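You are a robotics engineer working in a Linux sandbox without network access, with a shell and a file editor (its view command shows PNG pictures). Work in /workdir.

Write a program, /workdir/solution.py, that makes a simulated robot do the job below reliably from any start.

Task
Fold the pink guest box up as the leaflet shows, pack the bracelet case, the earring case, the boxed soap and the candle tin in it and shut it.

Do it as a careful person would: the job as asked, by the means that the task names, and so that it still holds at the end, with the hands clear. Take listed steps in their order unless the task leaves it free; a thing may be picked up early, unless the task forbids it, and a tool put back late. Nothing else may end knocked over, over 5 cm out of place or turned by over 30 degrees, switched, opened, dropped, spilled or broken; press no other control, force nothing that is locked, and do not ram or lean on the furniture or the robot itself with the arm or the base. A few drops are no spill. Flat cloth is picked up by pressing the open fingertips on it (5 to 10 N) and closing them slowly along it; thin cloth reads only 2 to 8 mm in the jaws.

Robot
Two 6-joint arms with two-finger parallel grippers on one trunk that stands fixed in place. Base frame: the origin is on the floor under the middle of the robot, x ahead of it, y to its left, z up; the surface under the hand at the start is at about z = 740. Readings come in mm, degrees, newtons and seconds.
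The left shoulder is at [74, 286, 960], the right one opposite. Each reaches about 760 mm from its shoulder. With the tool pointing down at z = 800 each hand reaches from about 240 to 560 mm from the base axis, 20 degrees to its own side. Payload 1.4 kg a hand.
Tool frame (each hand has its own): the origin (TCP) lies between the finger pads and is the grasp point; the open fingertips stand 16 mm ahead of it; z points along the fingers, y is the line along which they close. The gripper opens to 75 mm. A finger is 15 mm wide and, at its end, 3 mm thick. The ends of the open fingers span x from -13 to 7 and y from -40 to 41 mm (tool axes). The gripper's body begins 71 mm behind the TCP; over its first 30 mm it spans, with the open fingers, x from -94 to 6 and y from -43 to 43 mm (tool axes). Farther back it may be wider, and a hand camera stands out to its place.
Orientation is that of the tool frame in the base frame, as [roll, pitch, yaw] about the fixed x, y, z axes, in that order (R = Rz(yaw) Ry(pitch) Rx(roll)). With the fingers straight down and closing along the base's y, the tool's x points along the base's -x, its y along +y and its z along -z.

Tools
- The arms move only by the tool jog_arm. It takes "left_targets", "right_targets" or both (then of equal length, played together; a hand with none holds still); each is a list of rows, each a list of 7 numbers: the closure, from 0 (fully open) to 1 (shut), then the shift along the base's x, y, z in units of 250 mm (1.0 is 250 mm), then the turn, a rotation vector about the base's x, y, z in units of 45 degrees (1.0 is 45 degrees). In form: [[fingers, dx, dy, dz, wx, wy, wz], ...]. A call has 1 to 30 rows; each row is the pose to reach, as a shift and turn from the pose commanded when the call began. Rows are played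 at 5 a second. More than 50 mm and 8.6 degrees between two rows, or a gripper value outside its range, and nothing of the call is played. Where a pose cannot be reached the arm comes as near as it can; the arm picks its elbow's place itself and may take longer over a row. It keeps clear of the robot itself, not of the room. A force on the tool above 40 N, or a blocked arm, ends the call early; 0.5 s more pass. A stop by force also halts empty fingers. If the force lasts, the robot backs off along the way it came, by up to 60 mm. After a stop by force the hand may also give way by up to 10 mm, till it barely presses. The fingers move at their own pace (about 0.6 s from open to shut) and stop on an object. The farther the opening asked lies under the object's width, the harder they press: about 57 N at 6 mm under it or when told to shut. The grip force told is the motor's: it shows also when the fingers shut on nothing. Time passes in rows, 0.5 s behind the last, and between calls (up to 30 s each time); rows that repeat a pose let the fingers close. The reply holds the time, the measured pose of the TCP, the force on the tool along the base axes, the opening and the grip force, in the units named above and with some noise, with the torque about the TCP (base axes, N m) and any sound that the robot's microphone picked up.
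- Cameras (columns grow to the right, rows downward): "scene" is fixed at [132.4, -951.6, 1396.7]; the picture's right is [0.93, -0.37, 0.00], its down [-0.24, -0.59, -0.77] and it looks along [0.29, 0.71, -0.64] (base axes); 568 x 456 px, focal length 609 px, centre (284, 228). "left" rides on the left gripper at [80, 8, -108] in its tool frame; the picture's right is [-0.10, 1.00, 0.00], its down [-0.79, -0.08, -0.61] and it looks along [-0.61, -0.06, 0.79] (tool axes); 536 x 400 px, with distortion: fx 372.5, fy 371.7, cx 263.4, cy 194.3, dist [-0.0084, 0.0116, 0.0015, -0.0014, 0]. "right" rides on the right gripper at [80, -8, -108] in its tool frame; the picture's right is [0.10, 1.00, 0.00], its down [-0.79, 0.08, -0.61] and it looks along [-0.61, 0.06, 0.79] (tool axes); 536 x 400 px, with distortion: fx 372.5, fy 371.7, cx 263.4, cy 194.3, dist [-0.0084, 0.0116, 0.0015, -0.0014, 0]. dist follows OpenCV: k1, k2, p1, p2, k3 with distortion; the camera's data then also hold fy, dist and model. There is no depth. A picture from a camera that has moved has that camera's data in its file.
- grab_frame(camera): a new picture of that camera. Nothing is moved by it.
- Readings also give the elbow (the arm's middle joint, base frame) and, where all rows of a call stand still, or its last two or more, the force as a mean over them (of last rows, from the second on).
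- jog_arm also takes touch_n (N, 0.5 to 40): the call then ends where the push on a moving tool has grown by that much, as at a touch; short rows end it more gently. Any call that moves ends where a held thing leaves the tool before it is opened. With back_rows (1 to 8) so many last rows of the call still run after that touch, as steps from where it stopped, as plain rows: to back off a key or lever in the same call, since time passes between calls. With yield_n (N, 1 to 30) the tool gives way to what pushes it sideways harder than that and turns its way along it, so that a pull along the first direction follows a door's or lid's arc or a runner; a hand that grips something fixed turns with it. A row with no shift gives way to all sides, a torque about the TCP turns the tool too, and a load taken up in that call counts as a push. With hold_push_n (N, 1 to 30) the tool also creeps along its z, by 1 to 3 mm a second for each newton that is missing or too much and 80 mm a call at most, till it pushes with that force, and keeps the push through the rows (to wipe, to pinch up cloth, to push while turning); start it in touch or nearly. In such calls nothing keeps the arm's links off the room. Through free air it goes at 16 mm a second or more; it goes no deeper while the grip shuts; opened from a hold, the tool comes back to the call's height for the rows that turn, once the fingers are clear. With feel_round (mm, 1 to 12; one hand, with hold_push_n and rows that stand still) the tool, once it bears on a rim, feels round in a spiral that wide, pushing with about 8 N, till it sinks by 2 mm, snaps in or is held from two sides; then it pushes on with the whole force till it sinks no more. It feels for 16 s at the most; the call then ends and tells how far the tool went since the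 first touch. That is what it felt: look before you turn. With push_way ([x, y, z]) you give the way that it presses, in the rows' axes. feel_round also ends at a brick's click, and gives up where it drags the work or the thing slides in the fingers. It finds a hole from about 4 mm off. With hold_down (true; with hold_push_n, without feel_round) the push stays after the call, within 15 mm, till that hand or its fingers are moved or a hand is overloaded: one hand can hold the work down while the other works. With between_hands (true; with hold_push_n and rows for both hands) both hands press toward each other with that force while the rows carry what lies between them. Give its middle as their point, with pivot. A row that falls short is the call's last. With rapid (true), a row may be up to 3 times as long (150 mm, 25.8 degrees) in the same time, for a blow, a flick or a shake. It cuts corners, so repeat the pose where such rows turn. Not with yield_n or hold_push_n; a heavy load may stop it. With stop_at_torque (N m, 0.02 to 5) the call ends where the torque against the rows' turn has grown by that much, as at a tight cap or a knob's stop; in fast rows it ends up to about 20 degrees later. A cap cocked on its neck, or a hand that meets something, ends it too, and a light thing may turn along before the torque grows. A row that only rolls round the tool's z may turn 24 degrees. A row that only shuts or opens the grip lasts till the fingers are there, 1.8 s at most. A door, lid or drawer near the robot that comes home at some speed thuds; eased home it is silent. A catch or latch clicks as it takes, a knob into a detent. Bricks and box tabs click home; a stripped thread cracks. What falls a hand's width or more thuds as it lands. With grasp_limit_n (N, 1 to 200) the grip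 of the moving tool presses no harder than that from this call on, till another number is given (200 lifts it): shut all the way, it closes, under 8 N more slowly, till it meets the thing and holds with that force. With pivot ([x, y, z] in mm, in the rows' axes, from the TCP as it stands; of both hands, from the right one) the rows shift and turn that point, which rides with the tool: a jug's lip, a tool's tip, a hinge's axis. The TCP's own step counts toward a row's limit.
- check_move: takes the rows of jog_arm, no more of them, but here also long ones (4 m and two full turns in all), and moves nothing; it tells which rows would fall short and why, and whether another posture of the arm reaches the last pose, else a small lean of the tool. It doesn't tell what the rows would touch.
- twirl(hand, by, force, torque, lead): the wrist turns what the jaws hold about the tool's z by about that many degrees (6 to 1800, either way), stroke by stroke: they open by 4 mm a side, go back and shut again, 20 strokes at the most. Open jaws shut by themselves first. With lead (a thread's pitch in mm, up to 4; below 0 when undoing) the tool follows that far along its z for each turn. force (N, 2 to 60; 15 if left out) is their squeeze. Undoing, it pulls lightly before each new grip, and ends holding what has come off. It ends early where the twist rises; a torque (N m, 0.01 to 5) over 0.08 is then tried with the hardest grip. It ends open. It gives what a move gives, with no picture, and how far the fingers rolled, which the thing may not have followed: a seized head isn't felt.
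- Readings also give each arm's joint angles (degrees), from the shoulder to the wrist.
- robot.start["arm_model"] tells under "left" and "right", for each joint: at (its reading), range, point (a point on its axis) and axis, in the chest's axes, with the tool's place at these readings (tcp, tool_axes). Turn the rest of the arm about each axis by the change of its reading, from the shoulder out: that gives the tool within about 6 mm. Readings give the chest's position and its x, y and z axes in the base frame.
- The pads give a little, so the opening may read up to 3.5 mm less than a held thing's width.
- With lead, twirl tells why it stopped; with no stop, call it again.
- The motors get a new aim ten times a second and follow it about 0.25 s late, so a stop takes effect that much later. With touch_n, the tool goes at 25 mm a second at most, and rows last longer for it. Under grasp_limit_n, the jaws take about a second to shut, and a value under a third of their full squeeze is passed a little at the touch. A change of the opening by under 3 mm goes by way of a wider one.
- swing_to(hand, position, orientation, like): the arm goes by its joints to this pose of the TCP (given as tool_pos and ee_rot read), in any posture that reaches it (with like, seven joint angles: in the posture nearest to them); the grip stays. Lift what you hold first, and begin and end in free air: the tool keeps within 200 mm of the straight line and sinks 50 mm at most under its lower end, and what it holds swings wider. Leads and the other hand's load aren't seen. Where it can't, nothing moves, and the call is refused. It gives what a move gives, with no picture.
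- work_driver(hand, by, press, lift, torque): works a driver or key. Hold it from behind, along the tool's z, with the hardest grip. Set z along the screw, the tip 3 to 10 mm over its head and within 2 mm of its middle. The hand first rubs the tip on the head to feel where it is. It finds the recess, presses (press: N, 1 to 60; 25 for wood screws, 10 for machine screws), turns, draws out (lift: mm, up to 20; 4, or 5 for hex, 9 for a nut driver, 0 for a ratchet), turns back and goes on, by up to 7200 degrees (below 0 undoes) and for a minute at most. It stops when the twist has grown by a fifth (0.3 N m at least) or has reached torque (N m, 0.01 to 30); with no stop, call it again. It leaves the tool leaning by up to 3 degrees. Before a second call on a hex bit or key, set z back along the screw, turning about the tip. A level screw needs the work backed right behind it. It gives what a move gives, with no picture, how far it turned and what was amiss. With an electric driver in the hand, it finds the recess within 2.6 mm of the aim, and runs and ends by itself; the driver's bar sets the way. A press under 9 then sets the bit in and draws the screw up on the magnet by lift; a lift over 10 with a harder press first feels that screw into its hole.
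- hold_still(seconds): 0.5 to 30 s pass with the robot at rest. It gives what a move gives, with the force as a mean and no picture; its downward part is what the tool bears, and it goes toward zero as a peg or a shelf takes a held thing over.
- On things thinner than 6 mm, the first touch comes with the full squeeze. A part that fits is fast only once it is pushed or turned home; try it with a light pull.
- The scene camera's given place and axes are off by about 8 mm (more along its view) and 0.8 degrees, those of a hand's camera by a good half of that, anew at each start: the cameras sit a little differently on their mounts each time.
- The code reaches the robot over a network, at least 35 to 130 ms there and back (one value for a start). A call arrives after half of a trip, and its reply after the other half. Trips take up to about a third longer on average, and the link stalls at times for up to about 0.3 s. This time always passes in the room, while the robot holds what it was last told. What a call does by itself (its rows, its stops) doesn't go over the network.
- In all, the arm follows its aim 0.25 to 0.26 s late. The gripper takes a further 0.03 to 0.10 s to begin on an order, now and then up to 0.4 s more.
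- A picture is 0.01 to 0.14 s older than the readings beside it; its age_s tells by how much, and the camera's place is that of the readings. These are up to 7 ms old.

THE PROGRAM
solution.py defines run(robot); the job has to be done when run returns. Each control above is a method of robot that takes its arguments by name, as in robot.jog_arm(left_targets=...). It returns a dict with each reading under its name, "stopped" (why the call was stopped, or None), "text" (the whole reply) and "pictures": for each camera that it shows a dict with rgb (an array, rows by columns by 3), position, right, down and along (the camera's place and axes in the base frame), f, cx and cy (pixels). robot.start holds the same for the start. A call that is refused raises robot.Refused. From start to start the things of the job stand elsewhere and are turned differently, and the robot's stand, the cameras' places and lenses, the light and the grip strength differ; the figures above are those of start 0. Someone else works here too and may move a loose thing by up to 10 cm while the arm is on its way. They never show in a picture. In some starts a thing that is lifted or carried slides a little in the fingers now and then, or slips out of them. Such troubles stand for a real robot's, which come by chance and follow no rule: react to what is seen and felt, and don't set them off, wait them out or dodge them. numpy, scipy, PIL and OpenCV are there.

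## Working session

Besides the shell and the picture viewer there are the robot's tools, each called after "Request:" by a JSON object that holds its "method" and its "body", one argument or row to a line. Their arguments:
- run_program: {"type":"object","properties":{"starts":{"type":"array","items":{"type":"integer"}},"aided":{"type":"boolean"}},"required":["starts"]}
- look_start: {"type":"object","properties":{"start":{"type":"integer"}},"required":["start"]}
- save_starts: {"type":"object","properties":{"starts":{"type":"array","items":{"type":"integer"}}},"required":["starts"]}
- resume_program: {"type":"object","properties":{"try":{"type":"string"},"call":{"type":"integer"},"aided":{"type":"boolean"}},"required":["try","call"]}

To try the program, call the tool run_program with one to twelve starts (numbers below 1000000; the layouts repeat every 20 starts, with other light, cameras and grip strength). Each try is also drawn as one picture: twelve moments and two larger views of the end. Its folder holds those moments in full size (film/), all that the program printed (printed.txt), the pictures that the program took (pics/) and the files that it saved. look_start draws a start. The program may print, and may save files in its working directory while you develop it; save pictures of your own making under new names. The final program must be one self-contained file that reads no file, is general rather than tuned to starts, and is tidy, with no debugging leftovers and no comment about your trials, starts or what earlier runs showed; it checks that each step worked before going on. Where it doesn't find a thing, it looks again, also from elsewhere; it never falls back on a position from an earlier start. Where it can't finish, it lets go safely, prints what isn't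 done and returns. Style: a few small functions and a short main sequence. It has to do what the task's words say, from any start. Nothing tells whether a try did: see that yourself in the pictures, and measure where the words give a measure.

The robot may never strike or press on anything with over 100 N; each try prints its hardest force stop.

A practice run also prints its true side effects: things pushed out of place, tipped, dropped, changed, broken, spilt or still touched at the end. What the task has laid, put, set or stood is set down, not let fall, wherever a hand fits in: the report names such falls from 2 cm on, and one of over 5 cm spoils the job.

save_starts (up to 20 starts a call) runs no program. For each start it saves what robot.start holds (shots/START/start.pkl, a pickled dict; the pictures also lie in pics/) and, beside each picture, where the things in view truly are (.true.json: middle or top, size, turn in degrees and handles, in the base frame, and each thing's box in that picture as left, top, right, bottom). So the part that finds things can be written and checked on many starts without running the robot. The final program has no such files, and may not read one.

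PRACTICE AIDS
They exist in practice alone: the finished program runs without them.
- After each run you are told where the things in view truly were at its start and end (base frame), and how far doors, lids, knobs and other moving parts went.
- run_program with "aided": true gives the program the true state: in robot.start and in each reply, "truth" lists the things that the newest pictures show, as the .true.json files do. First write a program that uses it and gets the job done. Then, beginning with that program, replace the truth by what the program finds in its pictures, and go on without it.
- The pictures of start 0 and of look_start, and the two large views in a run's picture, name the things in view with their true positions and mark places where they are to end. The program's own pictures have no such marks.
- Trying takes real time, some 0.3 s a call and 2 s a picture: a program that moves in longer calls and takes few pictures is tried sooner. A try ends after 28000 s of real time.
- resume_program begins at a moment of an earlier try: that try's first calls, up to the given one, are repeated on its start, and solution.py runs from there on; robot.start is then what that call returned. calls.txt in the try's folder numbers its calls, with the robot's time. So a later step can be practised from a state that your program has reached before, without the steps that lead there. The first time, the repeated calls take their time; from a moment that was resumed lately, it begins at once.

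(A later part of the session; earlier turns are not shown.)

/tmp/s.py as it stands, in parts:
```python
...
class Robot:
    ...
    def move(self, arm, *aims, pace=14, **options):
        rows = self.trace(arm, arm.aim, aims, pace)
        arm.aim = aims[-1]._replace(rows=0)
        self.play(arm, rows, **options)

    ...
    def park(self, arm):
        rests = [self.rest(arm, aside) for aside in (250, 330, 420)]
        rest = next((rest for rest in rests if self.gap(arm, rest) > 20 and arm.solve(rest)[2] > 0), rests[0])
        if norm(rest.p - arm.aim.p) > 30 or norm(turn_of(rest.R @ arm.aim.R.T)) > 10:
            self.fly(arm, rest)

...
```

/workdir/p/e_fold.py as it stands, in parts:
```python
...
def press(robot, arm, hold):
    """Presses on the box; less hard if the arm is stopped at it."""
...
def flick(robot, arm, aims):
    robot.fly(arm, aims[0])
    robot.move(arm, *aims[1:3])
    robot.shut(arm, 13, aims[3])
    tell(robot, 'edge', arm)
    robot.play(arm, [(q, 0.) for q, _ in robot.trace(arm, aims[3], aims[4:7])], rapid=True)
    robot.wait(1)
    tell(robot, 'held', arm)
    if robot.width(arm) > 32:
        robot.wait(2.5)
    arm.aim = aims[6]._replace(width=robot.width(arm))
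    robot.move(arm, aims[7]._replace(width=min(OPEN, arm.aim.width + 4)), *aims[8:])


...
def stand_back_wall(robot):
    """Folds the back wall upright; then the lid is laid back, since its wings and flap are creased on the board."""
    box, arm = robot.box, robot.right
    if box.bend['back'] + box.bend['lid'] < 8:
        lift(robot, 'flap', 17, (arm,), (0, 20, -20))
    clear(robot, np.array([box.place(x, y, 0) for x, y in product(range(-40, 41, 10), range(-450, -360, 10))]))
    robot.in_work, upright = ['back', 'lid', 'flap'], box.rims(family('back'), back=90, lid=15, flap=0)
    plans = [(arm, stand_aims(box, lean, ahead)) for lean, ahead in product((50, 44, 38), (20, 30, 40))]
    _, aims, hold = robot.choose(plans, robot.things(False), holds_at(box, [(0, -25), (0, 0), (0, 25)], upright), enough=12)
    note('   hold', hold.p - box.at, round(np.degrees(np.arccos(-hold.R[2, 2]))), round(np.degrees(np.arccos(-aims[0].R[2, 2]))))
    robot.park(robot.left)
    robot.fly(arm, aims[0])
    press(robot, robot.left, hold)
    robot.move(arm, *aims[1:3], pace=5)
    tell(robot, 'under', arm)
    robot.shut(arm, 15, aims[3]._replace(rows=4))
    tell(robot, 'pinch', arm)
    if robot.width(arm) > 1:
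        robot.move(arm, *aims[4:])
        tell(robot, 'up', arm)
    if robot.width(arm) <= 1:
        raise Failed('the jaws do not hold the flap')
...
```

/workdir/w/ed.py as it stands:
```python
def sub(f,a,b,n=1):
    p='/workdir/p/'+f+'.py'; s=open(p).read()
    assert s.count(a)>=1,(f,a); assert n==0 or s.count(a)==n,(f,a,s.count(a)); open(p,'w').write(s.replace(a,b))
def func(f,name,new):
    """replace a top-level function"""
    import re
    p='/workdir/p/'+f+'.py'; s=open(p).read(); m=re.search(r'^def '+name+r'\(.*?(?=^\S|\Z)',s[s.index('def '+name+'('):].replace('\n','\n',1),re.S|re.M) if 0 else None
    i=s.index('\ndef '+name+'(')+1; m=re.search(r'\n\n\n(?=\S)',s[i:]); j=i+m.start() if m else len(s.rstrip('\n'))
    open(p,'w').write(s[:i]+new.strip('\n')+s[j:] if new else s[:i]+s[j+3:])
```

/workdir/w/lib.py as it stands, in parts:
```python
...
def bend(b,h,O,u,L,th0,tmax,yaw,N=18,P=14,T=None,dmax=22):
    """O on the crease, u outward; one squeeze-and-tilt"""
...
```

```bash
cd /workdir; cat p/f_main.py; cat w/dev.py
```

```text
# ---------------------------------------------------------------- the job

# Areas (x from, to, y from, to) for the middle of the box, within which the arms reach it well.
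FRONT = [(338, 352, -85, 60), (338, 382, -45, 60), (338, 402, -10, 60), (338, 420, 15, 60)]
FAR = [(338, 352, -130, 60), (338, 380, -90, 60), FRONT[2]]
NEAR = [(378, 382, -90, 60), (378, 405, -45, 60), (378, 420, -10, 60)]
MIDDLE = [(380, 392, -15, 15)]


def get_ready(robot):
    """Finds the blank, calibrates the arms on it and finds the items."""
    if robot.right.card is None:
        TAG[0] = 'find'
        find_blank(robot)
        set_true_base(robot)
        robot.park_both(robot.left)
        for arm in (robot.left, robot.right):
            TAG[0] = 'cal'
            balance_colours(robot, arm)
            calibrate(robot, arm)
            robot.park(arm)


def fold_sides(robot):
    box, sides = robot.box, [('near side', NEAR), ('far side', FAR)]
    for name, areas in sides[::1 if robot.in_base(robot.right)[0] > 385 else -1]:
        if not is_set(box, name, 155):
            bring(robot, areas)
            fold_up(robot, name, (66, 75, 50, 20, -10), [(0, 82), (20, 82), (0, 110), (20, 125), (55, 95)], 155)


def fold_back_ears(robot):
    bring(robot, FRONT)
    fold_ears(robot, robot.right, 'back', [(0, 82), (0, 110)], 158)


def fold_front_ears(robot):
    if robot.box.bend['far front ear'] < 45:
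        bring(robot, FRONT)
        lift_inner_wall(robot, 17)
    bring(robot, FRONT)
    fold_ears(robot, robot.left, 'front', [(-15, 55), (-15, 120)], 151)


def fold_back(robot):
    bring(robot, [(380, 420, -36, 60)])
    stand_back_wall(robot)


def fold_wings_and_flap(robot):
    wings = [('far wing', 336, -100, 58, 160), ('near wing', 378, -68, 100, 160)][::1 if robot.box.at[0] < 58 else -1]
    for name, nearest, least, most, top in wings + [('flap', 380, -100, 100, 115)]:
        if not is_set(robot.box, name, top):
            bring(robot, [(nearest, 420, -36, 60)], least, most)
            fold_up(robot, name, (0, 20, -20), [(0, -50), (0, -25), (0, 0)], top)


def pack_all(robot):
    for item in robot.items:
        pack(robot, item)


STEPS = [('finding the blank', get_ready),
         ('finding the items', find_items),
         ('folding the sides', fold_sides),
         ('folding the back ears', fold_back_ears),
         ('folding the front ears', fold_front_ears),
         ('locking the front wall', fold_front),
         ('folding the back wall', fold_back),
         ('folding the wings and the flap', fold_wings_and_flap),
         ('raising the lid', raise_lid),
         ('packing the items', pack_all),
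         ('shutting the lid', shut_lid)]


def let_go(robot):
    """Frees the hands; a held item is first lowered onto what lies under it."""
    robot.free()
    arm, robot.holder = robot.holder, None
    if arm:
        with suppress(Failed):
            robot.move(arm, arm.aim._replace(p=vec(*arm.aim.p[:2], 3)), touch_n=20)
        robot.free()


def recover(robot, trouble, first):
    """Frees the hands and looks afresh."""
    note('RETRY', repr(trouble), [f.name for f in traceback.extract_tb(trouble.__traceback__)])
    tell(robot, 'retry')
    let_go(robot)
    if robot.right.card is not None:
        robot.park_both(first)
        see(robot, robot.nearer(robot.box.rims(robot.in_work or ['floor']).mean(0)), *robot.in_work)
        find_items(robot)
        if isinstance(trouble, NoRoom):
            bring(robot, MIDDLE)


def attempt(robot, step):
    """Does a step, and tries again where it fails.  Gives the last trouble if it stays undone."""
    trouble, robot.in_work = None, []
    for arm in (robot.right, robot.left) * 3:
        try:
            if trouble:
                recover(robot, trouble, arm)
            step(robot)
            keep(robot, step.__name__)
            return None
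        except (Failed, robot.link.Refused, cv2.error, ValueError) as error:  # the last two: a picture with nothing to fit
            trouble = error
    return trouble


def run(link):
    robot = Robot(link)
    for number, (_, step) in enumerate(STEPS):
        trouble = attempt(robot, step)
        if trouble:
            let_go(robot)
            print(f'Stopped, since {trouble}.  Not done:', '; '.join(what for what, _ in STEPS[number:]))
            return
"""development harness: the parts in p/, with logging against the truth"""
import time,os,sys,pickle,glob,traceback
sys.path.insert(0,'/workdir/w')
for f in sorted(glob.glob(os.environ.get('PDIR','/workdir/p')+'/*.py')): exec(compile(open(f).read(),f,'exec'))
np.set_printoptions(precision=1,suppress=True,linewidth=200)
LOG=open('log.txt','a') if 'runs' in os.getcwd() else sys.stdout
def note(*a): a and print(*a,file=LOG,flush=True)
NAMES={'right side':'near side','left side':'far side','right front ear':'near front ear','left front ear':'far front ear','right back ear':'near back ear','left back ear':'far back ear','front wall':'front','wall top':'ridge','inner wall':'inner','back wall':'back','lid':'lid','right lid wing':'near wing','left lid wing':'far wing','lid flap':'flap'}
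AB={'near side':'Sn','far side':'Sf','near front ear':'Efn','far front ear':'Eff','near back ear':'Ebn','far back ear':'Ebf','front':'F','ridge':'T','inner':'I','back':'B','lid':'L','near wing':'Wn','far wing':'Wf','flap':'P'}
MEM={}; CALLS=[0]; TAG=['']; DRY='/tmp' in os.getcwd(); BOT=[None]; SHOWN={}
class Spy:
    def __init__(s,r): s.r=r; s.start=r.start; s.Refused=r.Refused; s.fresh=set(); s.take(r.start)
    def take(s,o):
        if o.get('truth'): MEM.update({t['name']:t for t in o['truth']}); s.fresh={t['name'] for t in o['truth']}
        extra=[l for l in o.get('text','').split('\n') if l and not l.startswith(('stops so far','t:','left_','right_','chest','left joints','right joints'))]
        if extra and o is not s.start and not o.get('pictures'): note('   !',CALLS[0],extra)
        return o
    def __getattr__(s,k):
        def f(**kw):
            CALLS[0]+=1; return s.take(getattr(s.r,k)(**kw))
        return f
def box_truth(M,base,fresh=None):
    B,c=base; t=M['pink guest box']; at=B.T@(vec(*t['centre'])-c); yaw=(t['yaw']-atan2(B[1,0],B[0,0]))%360-180
    return at,yaw,t['tilt'],{v:M['pink guest box '+k]['now'] for k,v in NAMES.items() if 'pink guest box '+k in (M if fresh is None else fresh)}
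def item_truth(M,base,name):
    B,c=base; t=M[name]; return B.T@(vec(*t['centre'])-c),turn(Z*(t['yaw']-atan2(B[1,0],B[0,0]))),t['tilt']
def true_box(robot): return box_truth(MEM,robot.true_base,robot.link.fresh)
def tell(robot,tag='',arm=None):
    if DRY: return
    s=''
    if arm: n=robot.now(arm); s=f"| {arm.name[0]} {n.p.round(0)} off {(n.p-arm.aim.p).round(0)} w {n.width:.0f} g {robot.reading[arm.name+'_finger_force']:.0f} f {vec(*robot.reading[arm.name+'_ft_force']).round(0)}"
    if 'pink guest box' not in MEM or not hasattr(robot,'true_base'): return note(CALLS[0],tag,s)
    at,yaw,tilt,b=true_box(robot)
    new={k:v for k,v in b.items() if abs(v-SHOWN.get(k,0))>FINE[0]}; SHOWN.update(new)
    note(CALLS[0],tag,at[:2].round(0),f'{yaw:.0f}',tilt or '',' '.join(f'{AB[k]}={v:.0f}' for k,v in new.items()),s)
def spotted(it,at,R,how,*scores):
    r=BOT[0]; s=''
    if it.name in MEM and hasattr(r,'true_base'):
        a,T,tilt=item_truth(MEM,r.true_base,it.name); s=f"err {at-a} {(heading(R)-heading(T)+it.period/2)%it.period-it.period/2:.0f} tilt {np.degrees(np.arccos(R[2,2])):.0f}/{tilt}"+' (old)'*(it.name not in r.link.fresh)
    note('   ',how,it.name[:8],at.round(0),*(f'{v:.2f}' for v in scores),s)
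def seen(robot,box,names,share,known):
    s=' '.join(f'{AB[n]}={box.bend[n]:.0f}' for n in names); head=f'{CALLS[0]} see {box.at[:2].round(0)} {box.yaw:.1f} q{share:.2f}'
    if 'pink guest box' in MEM:
        at,yaw,tilt,b=box_truth(MEM,robot.true_base)
        if b.get('ridge',0)<60: b['inner']=b.get('inner',0)+b.get('ridge',0)
        s=f'err {(box.at-at)[:2]} {box.yaw-yaw:.1f} '+' '.join(f'{AB[n]}={box.bend[n]:.0f}/{b.get(n,np.nan):.0f}' for n in names)
    note(head,s,'own',' '.join(f'{t[1]:.2f}/{t[2]:.2f}' for t in TRIED)); TRIED.clear()
TRIED=[]
def tried(box,names,share,own): TRIED.append((box.state(names),share,own))
def roomy(arm,room,enough):
    if room<min(enough,12)-3.5: note('room',arm and arm.name,round(room,2))
def snap(robot,cam='scene'):
    if not DRY and SNAP: robot.link.grab_frame(camera=cam)
SNAP=False; FINE=[1.5]
def keep(robot,tag='end'):
    note('KEPT',tag,CALLS[0],robot.reading['t'],'cpu',round(time.process_time()))
    if not DRY: pickle.dump((CALLS[0],dict(MEM),robot.box.__dict__,[i.__dict__ for i in robot.items],getattr(robot,'true_base',None),[{**a.__dict__,'aim':a.aim and tuple(a.aim)} for a in (robot.left,robot.right)]),open(f'state_{tag}.pkl','wb'))
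def restore(link,run,tag):
    link=Spy(link)
    if 'left_tool_pos' not in link.start: link.start=link.hold_still(seconds=.5)
    robot=BOT[0]=Robot(link)
    n,m,b,items,robot.true_base,arms=pickle.load(open(glob.glob(f'/workdir/runs/{run}*/state_{tag}.pkl')[0],'rb')); CALLS[0]=n; robot.box.__dict__.update(b)
    for k,v in m.items(): MEM.setdefault(k,v)
    for a,d in zip((robot.left,robot.right),arms): a.__dict__.update(d); a.aim=Aim(*a.aim)
    for a,d in zip(robot.items,items): a.at,a.R=d['at'],d['R']
    return robot
def record(robot,arm,view):
    if DRY: return
    e=dict(call=CALLS[0],arm=arm.name,tag=TAG[0],p=view.p,R=view.R,q=view.q,travel=arm.travel,free=np.packbits(view.free>0),pic={k:v for k,v in view.picture.items() if k!='rgb'},png=cv2.imencode('.png',view.picture['rgb'])[1],
      truth={k:MEM[k] for k in MEM},fresh=set(robot.link.fresh),true_base=getattr(robot,'true_base',None),box=(robot.box.at.copy(),robot.box.yaw,dict(robot.box.bend)),items=[(i.at,i.R) for i in robot.items],card=arm.card,hand=tuple(robot.now(arm)))
    pickle.dump(e,open('views.pkl','ab'))
def load(run):
    out=[]; f=open(glob.glob(f'/workdir/runs/{run}/views.pkl')[0],'rb')
    while True:
        try: out.append(pickle.load(f))
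        except EOFError: return out
def view_of(e):
    v=View({**e['pic'],'rgb':cv2.imdecode(e['png'],1)},e['p'],e['R']); v.free=np.unpackbits(e['free'])[:v.free.size].reshape(v.free.shape).astype(np.float32); v.card=e.get('card'); return v
def set_true_base(r):
    if not MEM: return
    c=vec(*MEM['pink guest box']['centre']); c[2]=752; a=[]
    for n,y in [('lid',-144.7),('lid flap',-318),('front wall',91.6),('inner wall',151.3),('wall top',144.6)]:
        if 'pink guest box '+n in MEM: a.append((y,MEM['pink guest box '+n]['pivot'][0]-c[0]))
    a=np.array(a); yaw=np.degrees(-(a[:,0]@a[:,1])/(a[:,0]@a[:,0])); r.true_base=turn(Z*yaw),c; note('TRUE base',c,round(yaw,1))
def go(r,first=0,last=99):
    for what,step in STEPS[first:last]:
        trouble=attempt(r,step)
        if trouble:
            note('FAILED',what,repr(trouble),[f.name for f in traceback.extract_tb(trouble.__traceback__)]); tell(r,'end'); keep(r,'failed')
            with suppress(Failed): r.free()
            return False
    note('DONE'); return True
def begin(link):
    BOT[0]=Robot(Spy(link)); return BOT[0]
```

```bash
cd /workdir; cat w/dry.py; for s in 0 3; do LAST=9 python3 w/dry.py $s 2>&1 | sed -n '/KEPT fold_front /,/KEPT fold_back /p' | cut -c1-220 & done; wait
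```

```text
"""kinematic dry run: python3 w/dry.py START..."""
import sys,os,time; os.makedirs('/tmp/dry',exist_ok=True); os.chdir('/tmp/dry'); sys.path.insert(0,'/workdir/w')
from dev import *
import dev,lay,kin
class Fake:
    class Refused(Exception): pass
    def __init__(s,n):
        s.start=pickle.load(open(f'/workdir/shots/{n}/start.pkl','rb')); s.start['truth']=list(lay.truth(n).values())
        s.r={**s.start,'text':'','stopped':None,'t':0}; s.cmd={h:kin.pose(s.r,h) for h in kin.SIGN}; s.bot=None
    def set(s,h,p,R,q):
        s.cmd[h]=(p,R); s.r=dict(s.r); s.r[h+'_tool_pos']=list(p); s.r[h+'_ee_rot']=list(Rotation.from_matrix(R).as_euler('xyz',degrees=True)); s.r[h+'_joint angles']=list(np.insert(q,2,0))
    def swing_to(s,hand,position,orientation,like): s.set(hand,vec(*position),Rotation.from_euler('xyz',orientation,degrees=True).as_matrix(),np.delete(like,2)); return s.r
    def jog_arm(s,left_targets=None,right_targets=None,rapid=False,**kw):
        for h,rows in (('left',left_targets),('right',right_targets)):
            if not rows: continue
            p0,R0=s.cmd[h]; arm=getattr(s.bot,h); other=s.bot.other(arm); worst=np.full(4,999.); things=s.bot.things(); fn=[f.name for f in traceback.extract_stack() if '/p/' in f.filename]
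            for i,w in enumerate(rows):
                p=p0+np.array(w[1:4])*250; R=turn(np.array(w[4:])*45)@R0; q,e=arm.angles(p,R); e=min(e,(q-LOWEST).min(),(HIGHEST-q).min())
                b=np.array([[arm.balls(q,75*(1-w[0]))]*2]); tp,tR=arm.tool(q)
                hg=hand_gap(Aim(tp+tR@TIP,tR,75*(1-w[0])),things) if 'fly' in fn and 2<i<len(rows)-3 else 99
                worst=np.minimum(worst,[e,arm.room(b),arm_gap(b,s.bot.lying(other)),hg]) if 'fly' in fn else np.minimum(worst,[e,99,arm_gap(b,s.bot.lying(other)),99])
            if worst[0]<-1 or worst[1:3].min()<-3 or worst[3]<-1: print('TIGHT',fn[1:-1],h,worst.round(0))
            q2=arm.solve(arm.aim._replace(force=NONE))[1] if arm.aim.force.any() else q; s.set(h,*arm.pose(q2),q2); s.cmd[h]=(p,R); s.r[h+'_width']=max(75*(1-w[0]),s.item if w[0]==1 and ('pick_up' in fn or 'put_down' in fn) else 2.5*('turn_ear' in fn or 'stand_back_wall' in fn)); s.r[h+'_finger_force']=50; s.r['t']+=len(rows)/5+.6; s.r['text']='click click' if 'lock_front' in fn else ''
        return s.r
    def hold_still(s,seconds): s.r['t']+=seconds; return {**s.r,'text':'','left_width':45,'right_width':45}
def take(robot,arm): robot.link.r.r['t']+=2
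dev.fit_box=lambda box,views,names:(box,1)
def tk(robot,arm):
    robot.link.r.r['t']+=2; v=type('V',(),{})(); v.p=arm.aim.p+arm.aim.R@(arm.mount[0]-TIP); return v
dev.take=tk; dev.fit_item=lambda *a:True; dev.seen=lambda *a:0
def find(r):
    for it in r.items:
        if it.at is None: it.at,it.R,_=item_truth(MEM,r.true_base,it.name)
dev.find_items=find; STEPS[1]=('items',find)
pu=dev.pick_up
def pick_up(robot,arm,item,pick):
    robot.link.r.item=item.size[1]; print('  pick',item.name,arm.name,item.at,round(heading(pick.R@down())),round(np.degrees(np.arccos(-pick.R[2,2]))),pick.width); return pu(robot,arm,item,pick)
dev.pick_up=pick_up
dev.note=lambda *a: a[0][:3] in('   ','KEP') and a[0] not in('   hold',) or print(' ',*a,[f.name for f in traceback.extract_stack() if '/p/' in f.filename][1:-1] if a[0]=='room' else '')
for n in map(int,sys.argv[1:]):
    MEM.clear(); f=Fake(n); r=Robot(Spy(f)); f.bot=r; t=MEM['pink guest box']; c=vec(*t['centre'][:2],752); r.true_base=turn(Z*(t['yaw']%360-180)),c; print('START',n,c[:2]); t0=time.time()
    for a in (r.left,r.right): a.base=r.true_base; a.errors=np.zeros(24); r.settle(a); r.swing(a,r.rest(a))
    go(r,1,int(os.environ.get('LAST',99))); print('  t',round(f.r['t']),round(time.time()-t0))
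```

```bash
cd /workdir; nproc; for s in 0 3; do (LAST=7 python3 w/dry.py $s > /tmp/d$s.txt 2>&1 &) ; done; sleep 25; cut -c1-220 /tmp/d0.txt /tmp/d3.txt
```

```text
2
START 0 [ 433. -181.]
TIGHT ['fold_sides', 'fold_up', 'sweep', 'park', 'fly'] left [  1. -37.  47.  36.]
  bring [ 433. -181.] [-85.95  53.51   0.  ] 0 
  in the way earring case 
  pick earring case left [-53.43 253.11  10.  ] 20 0 70.0
  bring [ 348. -126.] [-0.79 44.99  0.  ] 0 
  in the way bracelet case 
  pick bracelet case left [-101.67  381.28    8.  ] -39 0 64.0
  bring [348. -81.] [67.13 50.18  0.  ] 0 
     hold [  0. -25.   0.] 20 53 
TIGHT ['fold_back', 'stand_back_wall', 'park', 'fly'] left [ 13.  37. -10.  56.]
  DONE 
  t 782 15
START 3 [ 298. -178.]
  room right 6.45 ['fold_sides', 'fold_up', 'sweep']
  bring [ 298. -178.] [80. 92.  0.] 0 
  in the way earring case 
  pick earring case left [-40. 255.  10.] -49 0 70.0
  in the way boxed soap 
  pick boxed soap left [183. 238.   4.] 24 0 66.0
TIGHT ['fold_sides', 'fold_up', 'sweep', 'park', 'fly'] left [ 26. -10.  39.  10.]
  bring [378. -86.] [-36.   5.   0.] 0 
  bring [342. -81.] [42. 49.  0.] 0 
     hold [  0. -25.   0.] 20 53 
TIGHT ['fold_back', 'stand_back_wall', 'park', 'fly'] left [14. 40. -4. 56.]
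  DONE 
  t 789 17
```

```bash
cd /workdir; python3 - <<'E'
import sys; sys.path.insert(0,'/workdir/w')
from ed import *
sub('e_fold',"""    box, arm = robot.box, robot.right
    if box.bend['back'] + box.bend['lid'] < 8:""","""    box, arm = robot.box, robot.right
    robot.park(robot.left)
    if box.bend['back'] + box.bend['lid'] < 8:""")
sub('e_fold',"""    robot.park(robot.left)
    robot.fly(arm, aims[0])
    press(robot, robot.left, hold)
    robot.move(arm, *aims[1:3], pace=5)""","""    robot.fly(arm, aims[0])
    press(robot, robot.left, hold)
    robot.move(arm, *aims[1:3], pace=5)""")
E
for s in 0 3; do (LAST=7 python3 w/dry.py $s > /tmp/d$s.txt 2>&1 &) ; done; sleep 22; cut -c1-220 /tmp/d0.txt /tmp/d3.txt | grep -E "TIGHT|DONE|FAIL"
```

```text
TIGHT ['fold_sides', 'fold_up', 'sweep', 'park', 'fly'] left [  1. -37.  47.  36.]
  DONE 
TIGHT ['fold_sides', 'fold_up', 'sweep', 'park', 'fly'] left [ 26. -10.  39.  10.]
  DONE 
```

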